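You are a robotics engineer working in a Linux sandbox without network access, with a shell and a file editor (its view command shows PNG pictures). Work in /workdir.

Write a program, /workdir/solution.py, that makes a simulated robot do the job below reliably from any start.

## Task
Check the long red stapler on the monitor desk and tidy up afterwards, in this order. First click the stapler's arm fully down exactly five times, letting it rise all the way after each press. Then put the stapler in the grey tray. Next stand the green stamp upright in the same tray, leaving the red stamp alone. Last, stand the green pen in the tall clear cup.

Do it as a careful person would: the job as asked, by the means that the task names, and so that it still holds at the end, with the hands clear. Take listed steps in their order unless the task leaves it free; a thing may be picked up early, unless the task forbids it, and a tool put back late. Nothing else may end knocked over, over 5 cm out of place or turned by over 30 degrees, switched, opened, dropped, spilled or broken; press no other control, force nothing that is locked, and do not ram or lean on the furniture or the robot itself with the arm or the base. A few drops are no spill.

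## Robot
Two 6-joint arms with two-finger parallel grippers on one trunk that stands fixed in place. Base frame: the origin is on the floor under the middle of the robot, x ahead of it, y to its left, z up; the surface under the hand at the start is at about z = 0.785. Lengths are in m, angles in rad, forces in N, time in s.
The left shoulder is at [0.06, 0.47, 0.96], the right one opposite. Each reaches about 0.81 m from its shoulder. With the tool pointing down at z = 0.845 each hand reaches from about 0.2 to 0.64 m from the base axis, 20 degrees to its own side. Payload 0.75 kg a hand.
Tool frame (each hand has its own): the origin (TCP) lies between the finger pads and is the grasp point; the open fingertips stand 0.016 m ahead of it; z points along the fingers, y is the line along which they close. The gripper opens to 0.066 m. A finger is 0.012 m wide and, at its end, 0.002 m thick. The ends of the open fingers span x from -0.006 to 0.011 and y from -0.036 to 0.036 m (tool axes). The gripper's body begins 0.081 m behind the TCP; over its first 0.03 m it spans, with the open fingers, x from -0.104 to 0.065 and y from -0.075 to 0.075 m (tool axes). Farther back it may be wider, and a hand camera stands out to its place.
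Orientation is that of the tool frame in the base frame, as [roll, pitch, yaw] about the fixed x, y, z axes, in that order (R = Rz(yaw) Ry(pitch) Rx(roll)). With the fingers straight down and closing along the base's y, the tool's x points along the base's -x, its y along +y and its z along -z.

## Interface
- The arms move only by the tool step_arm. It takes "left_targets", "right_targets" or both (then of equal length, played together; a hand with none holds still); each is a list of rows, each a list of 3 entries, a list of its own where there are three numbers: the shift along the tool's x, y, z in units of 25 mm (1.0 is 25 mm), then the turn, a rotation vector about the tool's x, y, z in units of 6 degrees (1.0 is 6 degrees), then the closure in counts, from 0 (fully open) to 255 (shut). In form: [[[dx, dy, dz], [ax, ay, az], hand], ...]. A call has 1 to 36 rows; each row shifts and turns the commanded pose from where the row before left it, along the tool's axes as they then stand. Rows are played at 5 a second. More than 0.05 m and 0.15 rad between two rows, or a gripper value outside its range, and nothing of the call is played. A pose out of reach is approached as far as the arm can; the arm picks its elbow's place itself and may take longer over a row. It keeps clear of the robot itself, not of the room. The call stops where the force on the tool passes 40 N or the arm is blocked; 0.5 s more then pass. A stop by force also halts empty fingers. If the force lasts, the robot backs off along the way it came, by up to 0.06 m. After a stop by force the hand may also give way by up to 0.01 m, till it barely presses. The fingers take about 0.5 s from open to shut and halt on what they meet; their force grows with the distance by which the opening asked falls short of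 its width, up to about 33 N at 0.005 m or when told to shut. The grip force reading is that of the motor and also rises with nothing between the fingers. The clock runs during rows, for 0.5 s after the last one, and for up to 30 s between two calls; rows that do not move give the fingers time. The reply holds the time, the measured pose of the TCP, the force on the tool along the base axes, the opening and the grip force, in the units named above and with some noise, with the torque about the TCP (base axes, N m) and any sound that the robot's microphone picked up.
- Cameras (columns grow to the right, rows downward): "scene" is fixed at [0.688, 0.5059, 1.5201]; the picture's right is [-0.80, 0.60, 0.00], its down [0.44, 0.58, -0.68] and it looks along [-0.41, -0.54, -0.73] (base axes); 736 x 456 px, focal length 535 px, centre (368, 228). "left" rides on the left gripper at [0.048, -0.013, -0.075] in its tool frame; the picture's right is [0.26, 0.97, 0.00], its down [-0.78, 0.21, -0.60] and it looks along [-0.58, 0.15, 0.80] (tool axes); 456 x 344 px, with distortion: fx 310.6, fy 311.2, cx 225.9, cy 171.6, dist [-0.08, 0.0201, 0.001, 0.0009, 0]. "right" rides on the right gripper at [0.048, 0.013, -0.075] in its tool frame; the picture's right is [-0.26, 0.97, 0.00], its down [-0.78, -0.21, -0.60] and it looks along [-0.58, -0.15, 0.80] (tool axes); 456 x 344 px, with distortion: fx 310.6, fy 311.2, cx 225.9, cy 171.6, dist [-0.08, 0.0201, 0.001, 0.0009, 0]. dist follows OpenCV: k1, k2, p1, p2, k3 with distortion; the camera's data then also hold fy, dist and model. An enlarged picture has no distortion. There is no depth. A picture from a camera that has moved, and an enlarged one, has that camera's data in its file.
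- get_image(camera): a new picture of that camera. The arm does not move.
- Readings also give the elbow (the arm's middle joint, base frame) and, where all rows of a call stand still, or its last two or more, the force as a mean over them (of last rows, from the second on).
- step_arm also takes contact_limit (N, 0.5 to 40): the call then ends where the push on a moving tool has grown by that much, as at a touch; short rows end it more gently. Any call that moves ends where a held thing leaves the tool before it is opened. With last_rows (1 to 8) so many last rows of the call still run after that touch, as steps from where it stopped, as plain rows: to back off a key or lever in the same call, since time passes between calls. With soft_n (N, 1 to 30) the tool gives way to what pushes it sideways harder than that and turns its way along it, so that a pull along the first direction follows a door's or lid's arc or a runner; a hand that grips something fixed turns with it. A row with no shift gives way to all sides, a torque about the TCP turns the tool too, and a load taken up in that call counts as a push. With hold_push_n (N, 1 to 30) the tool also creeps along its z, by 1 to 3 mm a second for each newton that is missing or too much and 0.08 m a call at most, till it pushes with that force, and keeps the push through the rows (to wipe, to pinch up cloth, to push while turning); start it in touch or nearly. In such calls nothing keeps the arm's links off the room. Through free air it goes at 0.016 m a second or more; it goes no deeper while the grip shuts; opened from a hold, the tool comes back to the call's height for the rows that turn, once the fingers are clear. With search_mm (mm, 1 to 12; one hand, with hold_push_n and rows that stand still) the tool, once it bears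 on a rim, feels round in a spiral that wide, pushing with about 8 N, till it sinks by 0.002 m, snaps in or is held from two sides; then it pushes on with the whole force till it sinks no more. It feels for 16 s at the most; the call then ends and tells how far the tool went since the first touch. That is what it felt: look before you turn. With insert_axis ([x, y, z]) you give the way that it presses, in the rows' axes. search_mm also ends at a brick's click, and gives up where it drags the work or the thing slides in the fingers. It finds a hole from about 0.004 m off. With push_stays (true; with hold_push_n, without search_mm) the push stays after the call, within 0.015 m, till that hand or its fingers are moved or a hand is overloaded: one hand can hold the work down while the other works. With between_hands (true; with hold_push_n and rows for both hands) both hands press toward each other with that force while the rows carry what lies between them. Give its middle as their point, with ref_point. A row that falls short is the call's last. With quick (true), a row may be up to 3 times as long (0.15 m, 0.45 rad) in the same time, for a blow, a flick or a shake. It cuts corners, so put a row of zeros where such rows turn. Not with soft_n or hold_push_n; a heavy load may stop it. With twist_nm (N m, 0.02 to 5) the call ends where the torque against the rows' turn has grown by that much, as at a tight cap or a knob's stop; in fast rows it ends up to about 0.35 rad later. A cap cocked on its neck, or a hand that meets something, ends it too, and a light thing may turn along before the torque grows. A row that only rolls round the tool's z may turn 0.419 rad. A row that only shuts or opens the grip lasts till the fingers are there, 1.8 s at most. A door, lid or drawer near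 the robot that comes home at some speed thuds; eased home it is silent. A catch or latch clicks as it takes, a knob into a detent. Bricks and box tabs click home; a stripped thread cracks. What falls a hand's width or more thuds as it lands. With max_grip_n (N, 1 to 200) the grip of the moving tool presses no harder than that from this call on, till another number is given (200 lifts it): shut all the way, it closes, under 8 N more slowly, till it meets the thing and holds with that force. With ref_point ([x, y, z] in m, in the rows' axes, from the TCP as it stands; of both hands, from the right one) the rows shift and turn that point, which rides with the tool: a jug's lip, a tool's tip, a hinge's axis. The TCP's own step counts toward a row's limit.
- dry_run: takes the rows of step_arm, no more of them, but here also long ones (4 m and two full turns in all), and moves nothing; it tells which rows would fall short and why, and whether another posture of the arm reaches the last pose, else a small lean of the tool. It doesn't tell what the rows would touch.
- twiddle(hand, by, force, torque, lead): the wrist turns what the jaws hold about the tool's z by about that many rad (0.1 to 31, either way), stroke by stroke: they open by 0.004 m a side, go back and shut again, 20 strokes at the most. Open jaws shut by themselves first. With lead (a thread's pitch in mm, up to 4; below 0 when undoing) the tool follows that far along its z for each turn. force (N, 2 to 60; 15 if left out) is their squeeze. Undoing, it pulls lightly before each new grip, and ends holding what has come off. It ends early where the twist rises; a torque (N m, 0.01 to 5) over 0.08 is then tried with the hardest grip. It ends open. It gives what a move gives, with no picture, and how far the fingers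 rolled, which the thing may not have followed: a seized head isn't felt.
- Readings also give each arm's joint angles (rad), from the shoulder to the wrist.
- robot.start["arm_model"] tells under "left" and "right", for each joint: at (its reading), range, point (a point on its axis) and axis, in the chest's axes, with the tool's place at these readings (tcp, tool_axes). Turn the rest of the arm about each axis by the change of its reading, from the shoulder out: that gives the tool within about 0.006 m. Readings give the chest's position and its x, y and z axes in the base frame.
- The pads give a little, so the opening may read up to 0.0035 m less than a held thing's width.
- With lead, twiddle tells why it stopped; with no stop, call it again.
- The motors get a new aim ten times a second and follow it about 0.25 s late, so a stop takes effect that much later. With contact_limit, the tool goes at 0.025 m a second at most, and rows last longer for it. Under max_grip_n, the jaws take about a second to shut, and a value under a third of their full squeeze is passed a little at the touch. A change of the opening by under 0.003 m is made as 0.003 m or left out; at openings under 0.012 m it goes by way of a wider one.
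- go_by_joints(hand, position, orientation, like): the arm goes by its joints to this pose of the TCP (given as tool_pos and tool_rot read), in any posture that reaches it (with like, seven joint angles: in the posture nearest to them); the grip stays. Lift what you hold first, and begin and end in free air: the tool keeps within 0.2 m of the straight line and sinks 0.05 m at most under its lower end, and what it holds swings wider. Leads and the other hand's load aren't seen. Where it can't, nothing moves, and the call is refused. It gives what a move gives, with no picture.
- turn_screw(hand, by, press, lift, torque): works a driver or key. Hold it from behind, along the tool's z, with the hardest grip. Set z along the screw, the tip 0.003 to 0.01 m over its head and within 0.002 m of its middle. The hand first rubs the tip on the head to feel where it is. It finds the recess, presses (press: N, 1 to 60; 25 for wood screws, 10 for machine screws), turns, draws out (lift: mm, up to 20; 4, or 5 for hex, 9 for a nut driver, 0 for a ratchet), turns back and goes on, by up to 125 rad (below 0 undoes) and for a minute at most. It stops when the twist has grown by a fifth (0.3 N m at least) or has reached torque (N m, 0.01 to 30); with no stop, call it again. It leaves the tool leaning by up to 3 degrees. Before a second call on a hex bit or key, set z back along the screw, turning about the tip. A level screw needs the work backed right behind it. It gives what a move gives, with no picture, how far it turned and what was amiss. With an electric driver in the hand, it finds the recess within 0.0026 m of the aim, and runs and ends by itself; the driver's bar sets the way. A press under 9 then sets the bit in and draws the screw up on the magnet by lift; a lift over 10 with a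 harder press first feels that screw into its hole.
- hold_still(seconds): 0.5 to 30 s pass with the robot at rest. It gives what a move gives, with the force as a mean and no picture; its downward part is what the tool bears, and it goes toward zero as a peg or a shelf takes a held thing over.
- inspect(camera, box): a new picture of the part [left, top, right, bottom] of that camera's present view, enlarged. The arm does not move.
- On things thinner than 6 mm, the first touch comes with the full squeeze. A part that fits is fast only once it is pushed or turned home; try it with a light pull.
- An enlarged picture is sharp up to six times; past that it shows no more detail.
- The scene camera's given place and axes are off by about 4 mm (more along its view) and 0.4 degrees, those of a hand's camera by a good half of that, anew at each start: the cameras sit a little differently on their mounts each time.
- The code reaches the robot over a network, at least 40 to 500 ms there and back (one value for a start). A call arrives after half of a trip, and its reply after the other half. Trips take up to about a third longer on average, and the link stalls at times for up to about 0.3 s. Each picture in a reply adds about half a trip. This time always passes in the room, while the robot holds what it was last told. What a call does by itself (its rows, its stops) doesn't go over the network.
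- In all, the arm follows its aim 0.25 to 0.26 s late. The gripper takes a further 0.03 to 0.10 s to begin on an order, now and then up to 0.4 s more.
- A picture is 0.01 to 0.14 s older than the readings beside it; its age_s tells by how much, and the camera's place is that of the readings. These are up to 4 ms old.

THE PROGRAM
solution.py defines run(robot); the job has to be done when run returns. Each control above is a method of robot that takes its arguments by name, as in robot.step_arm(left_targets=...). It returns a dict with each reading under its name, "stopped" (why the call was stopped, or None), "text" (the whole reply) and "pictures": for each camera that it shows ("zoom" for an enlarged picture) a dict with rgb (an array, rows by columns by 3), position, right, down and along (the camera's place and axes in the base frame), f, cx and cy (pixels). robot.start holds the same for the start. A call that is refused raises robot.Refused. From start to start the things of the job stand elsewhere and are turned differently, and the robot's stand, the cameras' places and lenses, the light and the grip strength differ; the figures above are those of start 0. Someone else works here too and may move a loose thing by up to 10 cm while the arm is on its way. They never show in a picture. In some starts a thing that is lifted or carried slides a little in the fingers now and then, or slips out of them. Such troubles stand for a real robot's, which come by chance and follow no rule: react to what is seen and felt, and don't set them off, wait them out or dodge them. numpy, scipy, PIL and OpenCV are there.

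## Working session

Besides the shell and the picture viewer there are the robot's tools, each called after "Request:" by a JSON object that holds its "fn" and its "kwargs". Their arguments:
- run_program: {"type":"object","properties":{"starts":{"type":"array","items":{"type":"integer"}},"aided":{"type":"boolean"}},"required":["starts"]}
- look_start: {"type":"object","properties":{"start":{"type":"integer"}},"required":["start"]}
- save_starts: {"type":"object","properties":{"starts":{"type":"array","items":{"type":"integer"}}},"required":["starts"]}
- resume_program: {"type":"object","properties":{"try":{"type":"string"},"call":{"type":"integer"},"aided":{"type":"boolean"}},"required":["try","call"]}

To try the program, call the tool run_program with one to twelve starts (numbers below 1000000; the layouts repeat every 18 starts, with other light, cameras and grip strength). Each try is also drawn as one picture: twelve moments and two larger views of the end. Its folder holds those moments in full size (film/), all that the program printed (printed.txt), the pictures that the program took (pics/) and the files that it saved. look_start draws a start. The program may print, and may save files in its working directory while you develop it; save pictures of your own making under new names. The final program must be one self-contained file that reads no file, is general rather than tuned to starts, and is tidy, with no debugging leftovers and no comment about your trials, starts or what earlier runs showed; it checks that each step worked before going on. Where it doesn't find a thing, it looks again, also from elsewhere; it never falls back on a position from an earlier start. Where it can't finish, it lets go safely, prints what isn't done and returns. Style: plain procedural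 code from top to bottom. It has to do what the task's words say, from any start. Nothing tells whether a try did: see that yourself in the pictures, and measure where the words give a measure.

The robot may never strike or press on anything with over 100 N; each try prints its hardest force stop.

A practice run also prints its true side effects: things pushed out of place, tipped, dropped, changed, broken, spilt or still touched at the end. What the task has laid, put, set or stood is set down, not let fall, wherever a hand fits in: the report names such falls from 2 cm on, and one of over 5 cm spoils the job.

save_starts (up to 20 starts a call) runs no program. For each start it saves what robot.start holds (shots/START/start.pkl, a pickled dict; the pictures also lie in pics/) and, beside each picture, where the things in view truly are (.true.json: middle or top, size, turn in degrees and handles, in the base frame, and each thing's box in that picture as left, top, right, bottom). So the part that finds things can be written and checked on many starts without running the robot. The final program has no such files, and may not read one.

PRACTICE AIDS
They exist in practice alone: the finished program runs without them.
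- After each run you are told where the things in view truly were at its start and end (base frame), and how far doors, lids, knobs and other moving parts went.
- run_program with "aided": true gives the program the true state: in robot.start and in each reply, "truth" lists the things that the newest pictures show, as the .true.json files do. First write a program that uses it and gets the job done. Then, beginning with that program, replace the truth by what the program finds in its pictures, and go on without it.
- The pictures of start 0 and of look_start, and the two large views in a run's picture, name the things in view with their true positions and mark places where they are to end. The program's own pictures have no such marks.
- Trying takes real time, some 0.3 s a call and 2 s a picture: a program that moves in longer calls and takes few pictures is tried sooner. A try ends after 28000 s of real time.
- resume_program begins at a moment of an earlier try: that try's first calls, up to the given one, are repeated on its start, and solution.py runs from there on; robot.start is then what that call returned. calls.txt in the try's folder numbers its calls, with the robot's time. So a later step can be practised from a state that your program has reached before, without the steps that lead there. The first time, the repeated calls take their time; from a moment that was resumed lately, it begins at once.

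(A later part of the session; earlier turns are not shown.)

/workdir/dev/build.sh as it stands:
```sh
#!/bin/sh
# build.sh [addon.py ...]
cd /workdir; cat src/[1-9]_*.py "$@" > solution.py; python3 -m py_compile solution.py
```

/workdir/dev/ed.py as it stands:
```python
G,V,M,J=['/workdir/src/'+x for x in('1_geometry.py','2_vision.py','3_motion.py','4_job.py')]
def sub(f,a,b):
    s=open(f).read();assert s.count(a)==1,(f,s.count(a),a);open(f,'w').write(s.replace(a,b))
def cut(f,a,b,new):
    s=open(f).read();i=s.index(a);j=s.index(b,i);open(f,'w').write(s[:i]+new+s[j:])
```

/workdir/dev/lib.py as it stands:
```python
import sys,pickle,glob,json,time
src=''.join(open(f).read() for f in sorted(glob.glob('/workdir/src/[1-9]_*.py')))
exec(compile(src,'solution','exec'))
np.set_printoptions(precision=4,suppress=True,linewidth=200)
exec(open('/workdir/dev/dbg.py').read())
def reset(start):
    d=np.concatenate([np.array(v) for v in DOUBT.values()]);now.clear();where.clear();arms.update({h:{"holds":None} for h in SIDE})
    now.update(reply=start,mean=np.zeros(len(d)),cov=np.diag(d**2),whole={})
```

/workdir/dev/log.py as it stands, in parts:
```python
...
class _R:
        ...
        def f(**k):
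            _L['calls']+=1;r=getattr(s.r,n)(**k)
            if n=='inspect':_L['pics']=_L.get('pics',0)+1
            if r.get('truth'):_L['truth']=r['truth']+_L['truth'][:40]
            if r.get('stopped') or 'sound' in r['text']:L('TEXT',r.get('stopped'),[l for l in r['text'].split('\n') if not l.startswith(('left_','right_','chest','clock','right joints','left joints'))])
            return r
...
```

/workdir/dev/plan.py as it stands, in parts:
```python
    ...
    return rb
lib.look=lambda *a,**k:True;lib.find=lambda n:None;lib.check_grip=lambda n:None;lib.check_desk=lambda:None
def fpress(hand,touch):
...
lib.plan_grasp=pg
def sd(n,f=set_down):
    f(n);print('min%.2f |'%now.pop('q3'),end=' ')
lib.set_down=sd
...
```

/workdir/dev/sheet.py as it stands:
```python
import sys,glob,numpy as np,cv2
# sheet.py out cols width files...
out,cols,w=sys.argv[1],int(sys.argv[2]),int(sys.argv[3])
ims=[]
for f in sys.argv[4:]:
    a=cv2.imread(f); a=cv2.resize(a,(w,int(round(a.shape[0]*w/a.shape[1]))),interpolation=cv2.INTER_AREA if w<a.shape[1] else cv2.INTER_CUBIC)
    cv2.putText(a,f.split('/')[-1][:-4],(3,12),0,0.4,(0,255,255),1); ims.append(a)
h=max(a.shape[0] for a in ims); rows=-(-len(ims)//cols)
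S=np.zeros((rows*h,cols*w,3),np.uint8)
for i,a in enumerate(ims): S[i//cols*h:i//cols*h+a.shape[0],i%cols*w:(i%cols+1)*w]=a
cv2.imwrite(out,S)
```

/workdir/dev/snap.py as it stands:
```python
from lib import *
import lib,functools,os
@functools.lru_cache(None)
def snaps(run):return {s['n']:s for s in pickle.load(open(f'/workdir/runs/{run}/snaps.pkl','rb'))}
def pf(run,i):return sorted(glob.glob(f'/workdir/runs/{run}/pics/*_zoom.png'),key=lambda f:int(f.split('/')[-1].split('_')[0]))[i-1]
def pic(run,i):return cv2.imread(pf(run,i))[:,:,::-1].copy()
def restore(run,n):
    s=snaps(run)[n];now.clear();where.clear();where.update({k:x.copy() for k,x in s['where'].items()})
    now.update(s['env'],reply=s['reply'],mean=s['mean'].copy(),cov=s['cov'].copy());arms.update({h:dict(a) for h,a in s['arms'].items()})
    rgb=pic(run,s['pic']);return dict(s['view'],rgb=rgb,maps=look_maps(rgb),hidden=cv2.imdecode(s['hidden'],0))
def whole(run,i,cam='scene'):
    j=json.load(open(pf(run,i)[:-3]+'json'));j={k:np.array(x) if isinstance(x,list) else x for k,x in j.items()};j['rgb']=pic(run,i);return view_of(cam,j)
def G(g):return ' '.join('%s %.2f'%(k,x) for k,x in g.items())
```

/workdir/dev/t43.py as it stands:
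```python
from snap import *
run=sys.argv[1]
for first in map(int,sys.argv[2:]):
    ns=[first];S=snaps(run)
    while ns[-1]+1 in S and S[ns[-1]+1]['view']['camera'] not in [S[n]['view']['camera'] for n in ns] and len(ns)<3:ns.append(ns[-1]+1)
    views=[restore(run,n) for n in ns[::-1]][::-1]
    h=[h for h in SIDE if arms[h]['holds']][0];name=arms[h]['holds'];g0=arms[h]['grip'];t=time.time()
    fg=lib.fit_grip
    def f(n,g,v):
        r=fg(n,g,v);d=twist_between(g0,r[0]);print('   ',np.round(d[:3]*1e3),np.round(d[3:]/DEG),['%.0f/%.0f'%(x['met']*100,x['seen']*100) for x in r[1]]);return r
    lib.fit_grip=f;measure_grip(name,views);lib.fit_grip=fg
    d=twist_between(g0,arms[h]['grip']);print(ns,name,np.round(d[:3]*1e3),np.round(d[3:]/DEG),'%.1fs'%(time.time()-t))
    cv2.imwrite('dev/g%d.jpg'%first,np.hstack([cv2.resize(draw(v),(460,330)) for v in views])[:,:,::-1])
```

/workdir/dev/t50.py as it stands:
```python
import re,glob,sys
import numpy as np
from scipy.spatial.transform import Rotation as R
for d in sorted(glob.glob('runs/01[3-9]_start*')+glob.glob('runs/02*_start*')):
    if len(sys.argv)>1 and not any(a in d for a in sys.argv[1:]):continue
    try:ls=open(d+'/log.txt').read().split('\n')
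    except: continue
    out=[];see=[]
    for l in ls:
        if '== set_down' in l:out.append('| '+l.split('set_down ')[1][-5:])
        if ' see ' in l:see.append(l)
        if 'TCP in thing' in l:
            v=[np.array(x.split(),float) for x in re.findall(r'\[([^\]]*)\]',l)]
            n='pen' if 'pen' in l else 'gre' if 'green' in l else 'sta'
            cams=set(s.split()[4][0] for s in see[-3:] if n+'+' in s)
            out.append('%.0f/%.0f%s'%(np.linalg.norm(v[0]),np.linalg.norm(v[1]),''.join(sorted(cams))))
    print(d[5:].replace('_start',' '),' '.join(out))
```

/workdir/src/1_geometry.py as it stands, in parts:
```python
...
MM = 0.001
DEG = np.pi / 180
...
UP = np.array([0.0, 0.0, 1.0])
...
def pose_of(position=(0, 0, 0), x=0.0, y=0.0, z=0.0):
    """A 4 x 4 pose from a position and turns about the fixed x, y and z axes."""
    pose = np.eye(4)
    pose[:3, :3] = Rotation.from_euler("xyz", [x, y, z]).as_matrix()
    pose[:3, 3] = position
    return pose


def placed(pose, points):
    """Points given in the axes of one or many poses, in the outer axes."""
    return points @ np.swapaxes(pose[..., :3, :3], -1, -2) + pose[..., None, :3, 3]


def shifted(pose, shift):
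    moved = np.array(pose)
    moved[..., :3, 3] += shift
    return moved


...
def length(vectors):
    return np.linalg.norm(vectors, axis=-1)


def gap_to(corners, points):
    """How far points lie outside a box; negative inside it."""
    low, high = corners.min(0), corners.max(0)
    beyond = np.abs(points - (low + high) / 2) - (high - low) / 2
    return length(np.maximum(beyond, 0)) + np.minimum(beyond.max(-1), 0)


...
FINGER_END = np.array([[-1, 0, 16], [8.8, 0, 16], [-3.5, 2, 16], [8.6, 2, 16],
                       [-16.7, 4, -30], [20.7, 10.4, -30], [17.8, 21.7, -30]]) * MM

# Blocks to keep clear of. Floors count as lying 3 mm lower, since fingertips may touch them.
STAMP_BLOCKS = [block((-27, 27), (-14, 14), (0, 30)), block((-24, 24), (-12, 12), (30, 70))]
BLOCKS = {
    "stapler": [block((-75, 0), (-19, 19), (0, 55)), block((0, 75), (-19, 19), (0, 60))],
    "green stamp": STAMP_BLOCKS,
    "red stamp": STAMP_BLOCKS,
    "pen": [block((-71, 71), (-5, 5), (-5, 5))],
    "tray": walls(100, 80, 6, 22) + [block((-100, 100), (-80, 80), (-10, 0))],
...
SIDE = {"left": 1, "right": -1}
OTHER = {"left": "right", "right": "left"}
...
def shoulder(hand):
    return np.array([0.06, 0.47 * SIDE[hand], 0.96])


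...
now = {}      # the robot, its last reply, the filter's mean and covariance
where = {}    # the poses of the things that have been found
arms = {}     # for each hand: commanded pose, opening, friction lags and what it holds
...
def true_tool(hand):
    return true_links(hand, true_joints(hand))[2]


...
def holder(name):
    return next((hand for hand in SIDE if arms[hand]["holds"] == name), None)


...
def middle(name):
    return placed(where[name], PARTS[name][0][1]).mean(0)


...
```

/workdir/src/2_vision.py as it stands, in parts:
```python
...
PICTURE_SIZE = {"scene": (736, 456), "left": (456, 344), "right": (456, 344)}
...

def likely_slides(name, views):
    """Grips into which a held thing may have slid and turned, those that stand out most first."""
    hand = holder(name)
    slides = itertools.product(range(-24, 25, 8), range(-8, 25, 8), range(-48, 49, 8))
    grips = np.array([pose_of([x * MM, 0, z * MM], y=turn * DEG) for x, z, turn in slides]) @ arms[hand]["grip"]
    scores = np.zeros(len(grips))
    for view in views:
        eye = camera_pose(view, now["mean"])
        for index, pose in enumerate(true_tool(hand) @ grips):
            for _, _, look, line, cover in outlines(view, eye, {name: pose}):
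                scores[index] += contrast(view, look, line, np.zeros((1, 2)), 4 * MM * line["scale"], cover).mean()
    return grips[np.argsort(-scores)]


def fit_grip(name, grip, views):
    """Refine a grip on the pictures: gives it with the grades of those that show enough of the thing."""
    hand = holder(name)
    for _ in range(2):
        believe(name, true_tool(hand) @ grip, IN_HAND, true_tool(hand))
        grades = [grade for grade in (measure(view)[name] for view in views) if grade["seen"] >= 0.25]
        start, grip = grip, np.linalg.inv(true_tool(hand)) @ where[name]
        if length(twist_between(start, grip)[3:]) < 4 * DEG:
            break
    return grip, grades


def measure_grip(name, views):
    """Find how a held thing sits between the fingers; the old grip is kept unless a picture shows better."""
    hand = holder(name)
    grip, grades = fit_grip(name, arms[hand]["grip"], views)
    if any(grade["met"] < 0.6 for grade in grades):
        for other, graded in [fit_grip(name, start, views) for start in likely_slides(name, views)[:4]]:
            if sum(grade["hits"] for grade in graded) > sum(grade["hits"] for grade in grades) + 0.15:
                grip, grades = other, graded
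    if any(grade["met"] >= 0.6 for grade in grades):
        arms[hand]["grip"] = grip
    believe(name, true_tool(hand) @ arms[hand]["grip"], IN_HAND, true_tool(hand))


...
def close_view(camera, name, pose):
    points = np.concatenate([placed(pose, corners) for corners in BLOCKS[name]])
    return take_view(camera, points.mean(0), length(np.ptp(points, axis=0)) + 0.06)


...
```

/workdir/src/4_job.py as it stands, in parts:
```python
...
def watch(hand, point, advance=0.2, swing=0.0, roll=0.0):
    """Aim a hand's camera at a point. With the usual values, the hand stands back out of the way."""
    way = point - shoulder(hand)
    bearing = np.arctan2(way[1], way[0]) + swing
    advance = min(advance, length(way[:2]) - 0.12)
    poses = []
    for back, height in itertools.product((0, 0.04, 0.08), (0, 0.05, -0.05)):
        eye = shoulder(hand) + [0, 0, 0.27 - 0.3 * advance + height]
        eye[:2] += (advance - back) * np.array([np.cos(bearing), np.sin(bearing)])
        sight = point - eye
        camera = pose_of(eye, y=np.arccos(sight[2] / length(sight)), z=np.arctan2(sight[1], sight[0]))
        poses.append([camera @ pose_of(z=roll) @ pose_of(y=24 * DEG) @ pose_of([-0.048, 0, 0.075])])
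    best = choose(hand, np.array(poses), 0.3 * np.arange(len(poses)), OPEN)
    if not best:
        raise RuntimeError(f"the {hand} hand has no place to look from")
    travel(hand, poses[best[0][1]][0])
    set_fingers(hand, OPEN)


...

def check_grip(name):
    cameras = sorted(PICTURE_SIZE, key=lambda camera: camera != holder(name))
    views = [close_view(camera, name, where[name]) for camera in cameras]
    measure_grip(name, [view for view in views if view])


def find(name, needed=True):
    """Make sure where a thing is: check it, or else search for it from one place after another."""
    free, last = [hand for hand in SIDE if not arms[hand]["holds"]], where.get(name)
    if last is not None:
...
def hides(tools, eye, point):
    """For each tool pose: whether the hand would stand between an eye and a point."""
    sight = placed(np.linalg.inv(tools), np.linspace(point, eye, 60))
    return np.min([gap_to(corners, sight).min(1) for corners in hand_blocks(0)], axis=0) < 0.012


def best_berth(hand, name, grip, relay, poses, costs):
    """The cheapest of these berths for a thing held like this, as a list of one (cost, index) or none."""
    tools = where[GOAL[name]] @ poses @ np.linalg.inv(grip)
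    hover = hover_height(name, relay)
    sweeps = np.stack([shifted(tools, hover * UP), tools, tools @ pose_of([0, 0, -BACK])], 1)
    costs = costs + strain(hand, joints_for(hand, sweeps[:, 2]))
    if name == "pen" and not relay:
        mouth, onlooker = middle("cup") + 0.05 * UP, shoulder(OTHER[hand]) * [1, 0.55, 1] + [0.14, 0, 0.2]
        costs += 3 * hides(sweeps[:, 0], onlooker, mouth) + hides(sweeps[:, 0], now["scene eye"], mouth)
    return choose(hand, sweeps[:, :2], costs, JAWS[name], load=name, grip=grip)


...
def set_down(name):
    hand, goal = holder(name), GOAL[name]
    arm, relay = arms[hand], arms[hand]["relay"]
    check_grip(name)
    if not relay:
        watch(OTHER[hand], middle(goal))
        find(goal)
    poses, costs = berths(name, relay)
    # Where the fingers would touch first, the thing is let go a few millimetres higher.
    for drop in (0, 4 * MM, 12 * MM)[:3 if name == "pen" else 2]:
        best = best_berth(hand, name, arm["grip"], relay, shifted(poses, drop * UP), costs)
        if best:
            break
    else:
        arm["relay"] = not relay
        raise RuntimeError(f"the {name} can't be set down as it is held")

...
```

```bash
cd /workdir && cp -r src dev/src_015 && cat > dev/e.py <<'E'
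import sys;sys.path.append('dev')
from ed import *
sub(G,'''                       [-16.7, 4, -30], [20.7, 10.4, -30], [17.8, 21.7, -30]]) * MM
''','''                       [-16.7, 4, -30], [20.7, 10.4, -30], [17.8, 21.7, -30]]) * MM
PAD = np.array([3, 0, 10]) * MM
''')
cut(V,'def likely_slides','    scores = np.zeros','''def pinched(name, grip):
    """Whether a thing at this place in the hand would still lie between the pads."""
    pad = placed(np.linalg.inv(grip), PAD[None])
    return min(gap_to(corners, pad)[0] for corners in BLOCKS[name]) < 6 * MM


def likely_slides(name, views):
    """Grips into which a held thing may have slid and turned, those that stand out most first."""
    hand = holder(name)
    slides = itertools.product(range(-24, 25, 8), range(-8, 25, 8), range(-80, 81, 8))
    grips = [pose_of(PAD + [x * MM, 0, z * MM], y=turn * DEG) @ shifted(arms[hand]["grip"], -PAD)
             for x, z, turn in slides]
    grips = np.array([grip for grip in grips if pinched(name, grip)])
''')
sub(V,'''            break
    return grip, grades
''','''            break
    return grip, grades if pinched(name, grip) else []
''')
sub(V,'''    if any(grade["met"] < 0.6 for grade in grades):''','''    if min((grade["met"] for grade in grades), default=0) < 0.6:''')
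sub(J,'''def check_grip(name):
    cameras = sorted(PICTURE_SIZE, key=lambda camera: camera != holder(name))
    views = [close_view(camera, name, where[name]) for camera in cameras]
    measure_grip(name, [view for view in views if view])
''','''def check_grip(name):
    """Look how a thing is held; gives how far it has slid in the fingers, at its farthest corner."""
    arm, corners = arms[holder(name)], np.concatenate(BLOCKS[name])
    before = placed(arm["grip"], corners)
    cameras = sorted(PICTURE_SIZE, key=lambda camera: camera != holder(name))
    views = [close_view(camera, name, where[name]) for camera in cameras]
    measure_grip(name, [view for view in views if view])
    return length(placed(arm["grip"], corners) - before).max()
''')
sub(J,'itertools.product((0, 0.04, 0.08), (0, 0.05, -0.05))','itertools.product((0, 0.04, 0.08, 0.16), (0, 0.05, -0.05))')
sub(J,'''shoulder(OTHER[hand]) * [1, 0.55, 1] + [0.14, 0, 0.2]''','''shoulder(OTHER[hand]) * [1, 0.6, 1] + [0.35, 0, 0.15]''')
sub(J,'''    if not relay:
        watch(OTHER[hand], middle(goal))
        find(goal)
''','''    if not relay:
        # A swing of the pen in the fingers shows best from close by and from the side.
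        watch(OTHER[hand], middle(goal), *(0.4, -0.5 * SIDE[hand]) if name == "pen" else ())
        find(goal)
''')
sub(J,'''        check_grip(name)
        for height in heights:''','''        if check_grip(name) > 12 * MM:
            raise RuntimeError(f"the {name} has slid in the fingers")
        for height in heights:''')
E
python3 dev/e.py && sed -i 's/lib.check_grip=lambda n:None/lib.check_grip=lambda n:0/' dev/plan.py && python3 dev/t43.py 015_start64 87 92 117; grep -n "TCP in" runs/014_start43/log.txt | head -8 | cut -c1-150; grep -n "TCP in" runs/013_start38/log.txt | head -3| cut -c1-150;  python3 dev/sheet.py dev/s.png 1 1380 dev/g87.jpg dev/g92.jpg dev/g117.jpg
```

```text
    [-3.  4.  1.] [-2.  3. -2.] ['87/72']
[87, 88, 89] pen [-3.  4.  1.] [-2.  3. -2.] 0.2s
    [ 7.  1. 19.] [-0. 25. -1.] ['96/73', '0/28']
    [-2.  2. 22.] [-1. 27. -1.] ['125/73', '0/36']
    [ 1. -1. 34.] [-0. 37.  2.] ['68/75']
    [ 1.  2. 21.] [-1. 30. -0.] ['125/70', '0/30']
    [11. -1. 24.] [ 1. 31. -1.] ['120/73']
[92, 93, 94] pen [-2.  2. 22.] [-1. 27. -1.] 1.7s
    [ 3. -1.  4.] [ 1.  7. -1.] []
    [-1. -0. -0.] [-1. 13.  2.] ['122/70', '58/70']
    [-3.  0.  3.] [ 0.  8. -0.] ['122/70', '44/70']
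    [-5.  1. -0.] [-1. 13.  2.] ['125/70', '11/72']
    [15. -5. -5.] [ 3. 20.  4.] ['125/72', '125/58']
[117, 118, 119] pen [15. -5. -5.] [ 3. 20.  4.] 1.7s
122: 138.3 c93  look stapler True moved [-0.7 -0.6  0.2] [-0.3 -0.6  0.2] TCP in thing [ 1.3 -1.  41.8] held
143: 152.3 c103  look stapler True moved [ 0.2 -0.4  0. ] [ 0.1  0.1 -0. ] TCP in thing [ 1.2 -1.4 42. ] held
168: 166.2 c117  look stapler True moved [0. 0. 0.] [-0.  0.  0.] TCP in thing [ 1.2 -1.4 42. ] held
193: 170.9 c127  look stapler True moved [-0.  0. -0.] [-0. -0.  0.] TCP in thing [ 1.2 -1.4 42. ] held
210: 179.4 c136  look stapler True moved [ 7.5 -0.6  0.7] [0.1 5.5 0.5] TCP in thing [-0.6 -2.1 46.5] held
249: 240.1 c177  look green stamp True moved [ 0.2 -0.5 -0.5] [ 0.1  0.8 -0.4] TCP in thing [ 0.   1.2 52.3] held
255: 247.9 c182  look green stamp True moved [0.1 0.5 0.2] [ 0.3 -0.6  0.3] TCP in thing [-0.4  0.8 52.5] held
261: 257.6 c192  look green stamp True moved [-0.2 -0.2 -0. ] [ 0.  -0.1 -0. ] TCP in thing [-0.3  0.8 52.4] held
122: 152.1 c99  look stapler True moved [ 0.9 -0.  -0.1] [0.  0.5 0.2] TCP in thing [-0.7 -1.1 41.8] held
142: 164.1 c107  look stapler True moved [17.2 -0.7 10.9] [ 0.7 31.3  0.7] TCP in thing [ 4.3 -1.1 47.5] held
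150: 180.4 c118  look stapler True moved [-2.  -0.7  0.9] [ 1.1 -1.4 -0.7] TCP in thing [ 5.1 -0.9 48.6] held
```

View /workdir/dev/s.png

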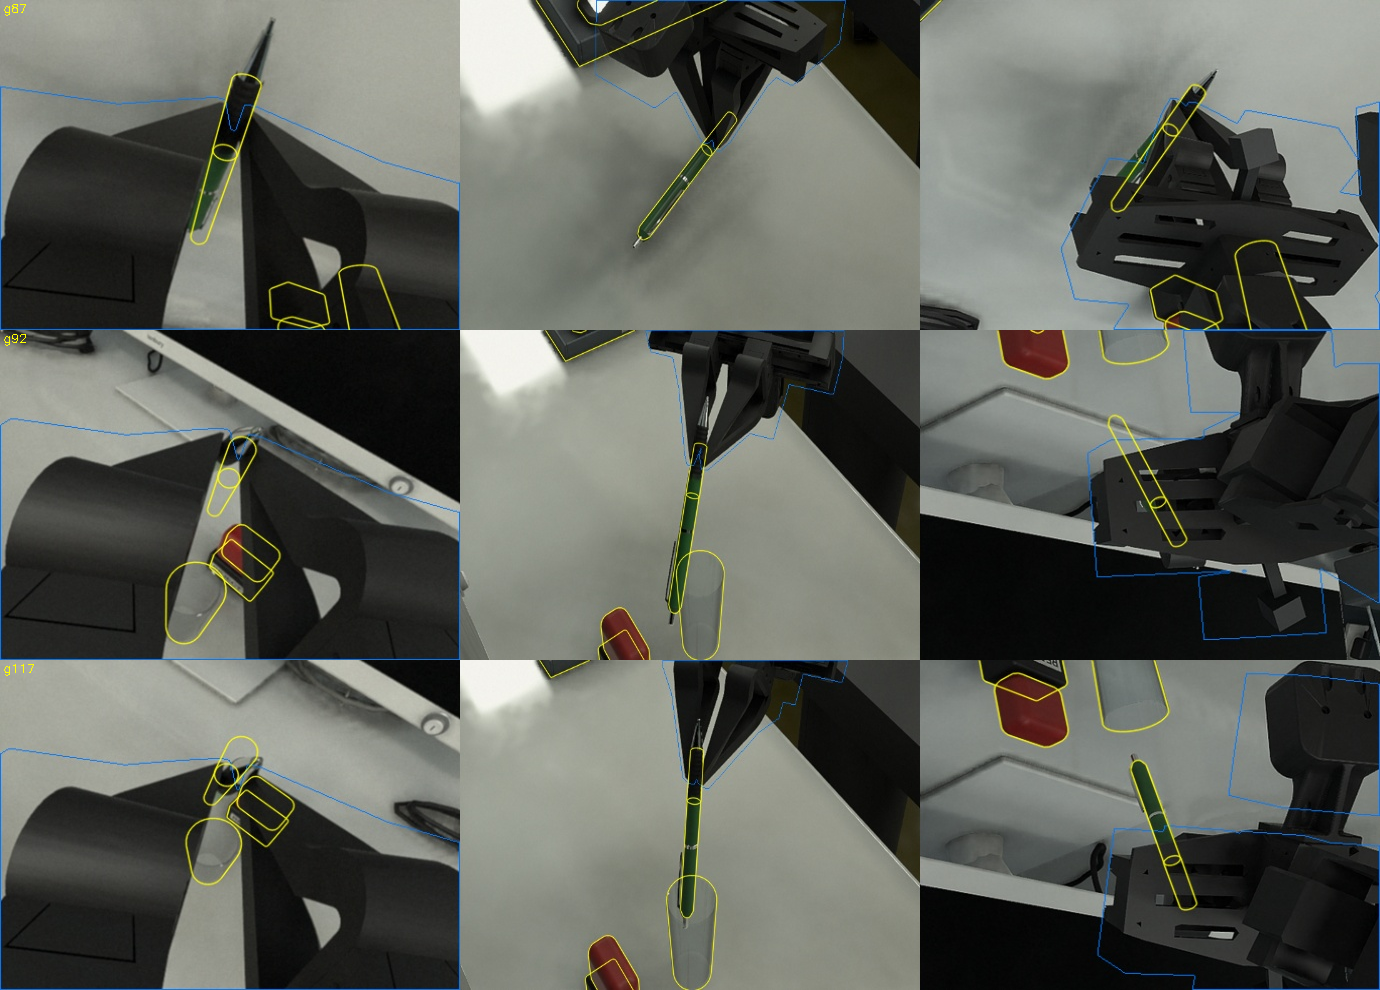

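```bash
cd /workdir && sed -i 's/likely_slides(name, views)\[:4\]/likely_slides(name, views)[:8]/' src/2_vision.py && cat >> dev/plan.py <<'E'
E
python3 - <<'E'
s=open('/workdir/dev/plan.py').read()
s=s.replace("def sd(n,f=set_down):\n    f(n);","def cg(n):\n    h=holder(n);now['cgn']=now.get('cgn',0)+1\n    if n=='pen' and true_tool(h)[2,3]>.96:\n        T=true_tool(h);eye=(true_tool(OTHER[h])@pose_of([.048,0,-.075]))[:3,3];end=middle('cup')+.06*UP;s=(end-eye)[:2];s/=length(s);se=(end-now['scene eye'])[:2];se/=length(se)\n        print('eye',np.round(eye,2),'side %.2f/%.2f'%(abs(s@T[:2,1]),abs(se@T[:2,1])),'hid',hides(T[None],eye,end)*1,hides(T[None],now['scene eye'],end)*1,end=' ')\n    return 0\nlib.check_grip=cg\ndef sd(n,f=set_down):\n    f(n);")
open('/workdir/dev/plan.py','w').write(s)
E
(python3 dev/plan.py 0 1 2 3 4 5 6 7 8 > dev/p1.txt 2>&1 & python3 dev/plan.py 9 10 11 12 13 14 15 16 17 > dev/p2.txt 2>&1; wait); cat dev/p1.txt dev/p2.txt | sed 's/ press.*| pen/ pen/'
```

```text
0 pen l tilt 10 turn -0 @-30  q3 1.8 eye [ 0.39 -0.25  1.11] side 0.90/0.38 hid [0] [0] eye [ 0.39 -0.25  1.11] side 0.90/0.38 hid [0] [0] min1.51 | 104 1024 24s
1 pen l tilt 20 turn 180 @32  q3 1.9 eye [ 0.39 -0.24  1.11] side 0.50/0.94 hid [0] [0] eye [ 0.39 -0.24  1.11] side 0.50/0.94 hid [0] [0] min1.56 | 127 1252 30s
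2 pen l tilt 10 turn 180 @30  q3 2.0 eye [ 0.42 -0.29  1.11] side 1.00/0.78 hid [0] [0] eye [ 0.42 -0.29  1.11] side 1.00/0.78 hid [0] [0] min1.49 | 84 873 17s
3 pen l tilt 10 turn 180 @30  q3 1.8 eye [ 0.41 -0.27  1.16] side 0.99/0.86 hid [0] [0] eye [ 0.41 -0.27  1.16] side 0.99/0.86 hid [0] [0] min1.27 | 84 792 15s
4 pen l tilt 10 turn 180 @30  q3 2.1 eye [ 0.39 -0.33  1.11] side 0.97/0.92 hid [0] [0] eye [ 0.39 -0.33  1.11] side 0.97/0.92 hid [0] [1] min1.42 | 86 890 15s
5 pen l tilt 10 turn 180 @30  q3 2.0 eye [ 0.39 -0.25  1.11] side 1.00/0.88 hid [0] [0] eye [ 0.39 -0.25  1.11] side 1.00/0.88 hid [0] [0] min1.49 | 81 782 13s
6 pen l tilt 10 turn 180 @30  q3 2.0 eye [ 0.4  -0.26  1.11] side 0.84/0.96 hid [0] [0] eye [ 0.4  -0.26  1.11] side 0.84/0.96 hid [0] [0] min1.52 | 83 854 16s
7 pen l tilt 10 turn -0 @42  q3 1.9 eye [ 0.41 -0.27  1.16] side 0.84/0.77 hid [0] [0] eye [ 0.41 -0.27  1.16] side 0.84/0.77 hid [0] [0] min1.32 | 84 834 12s
8 pen l tilt 10 turn 180 @30  q3 2.0 eye [ 0.4  -0.26  1.11] side 0.82/0.89 hid [0] [0] eye [ 0.4  -0.26  1.11] side 0.82/0.89 hid [0] [0] min1.54 | 85 866 18s
9 pen l tilt 10 turn 180 @30  q3 2.1 eye [ 0.41 -0.28  1.11] side 0.98/0.42 hid [0] [0] eye [ 0.41 -0.28  1.11] side 0.98/0.42 hid [0] [0] min1.48 | 104 1028 24s
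10 pen l tilt 10 turn 180 @30  q3 1.3 eye [ 0.4  -0.26  1.11] side 0.64/0.45 hid [0] [0] eye [ 0.4  -0.26  1.11] side 0.64/0.45 hid [1] [0] min1.25 | 83 810 16s
11 pen l tilt -20 turn -0 @46  q3 1.5 eye [ 0.37 -0.22  1.11] side 0.56/0.49 hid [0] [0] eye [ 0.37 -0.22  1.11] side 0.56/0.49 hid [0] [0] min1.35 | 84 785 17s
12 pen l tilt 10 turn 180 @30  q3 2.1 eye [ 0.39 -0.25  1.11] side 0.96/0.66 hid [0] [0] eye [ 0.39 -0.25  1.11] side 0.96/0.66 hid [0] [0] min1.43 | 106 991 26s
13 pen l tilt 10 turn 180 @30  q3 2.0 eye [ 0.4  -0.26  1.11] side 0.67/0.53 hid [0] [0] eye [ 0.4  -0.26  1.11] side 0.67/0.53 hid [1] [0] min1.36 | 101 958 17s
14 pen l tilt -10 turn -0 @37  q3 1.3 eye [ 0.41 -0.27  1.11] side 0.16/0.11 hid [0] [0] eye [ 0.41 -0.27  1.11] side 0.16/0.11 hid [0] [0] min1.20 | 103 968 23s
15 pen l tilt 0 turn -0 @35  q3 1.8 eye [ 0.4  -0.26  1.11] side 0.99/0.61 hid [0] [0] eye [ 0.4  -0.26  1.11] side 0.99/0.61 hid [0] [0] min1.48 | 84 910 16s
16 pen l tilt 0 turn -0 @43  q3 1.3 eye [ 0.41 -0.27  1.11] side 0.28/0.33 hid [0] [0] eye [ 0.41 -0.27  1.11] side 0.28/0.33 hid [0] [0] min1.27 | 122 1094 24s
17 pen l tilt 10 turn 180 @30  q3 1.7 eye [ 0.4  -0.27  1.11] side 0.96/0.80 hid [0] [0] eye [ 0.4  -0.27  1.11] side 0.96/0.80 hid [0] [0] min1.46 | 105 930 18s
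```

```bash
cd /workdir && cat > dev/e.py <<'E'
import sys;sys.path.append('dev')
from ed import *
sub(J,'''        watch(OTHER[hand], middle(goal), *(0.4, -0.5 * SIDE[hand]) if name == "pen" else ())
''','''        advance, swing = (0.4, -0.5 * SIDE[hand]) if name == "pen" else (0.2, 0)
        watch(OTHER[hand], middle(goal), advance, swing)
''')
E
python3 dev/e.py; awk 'length > 120 {print FILENAME": "FNR}' src/*.py; dev/build.sh dev/dbg.py dev/log.py
```

```text
(no output)
```

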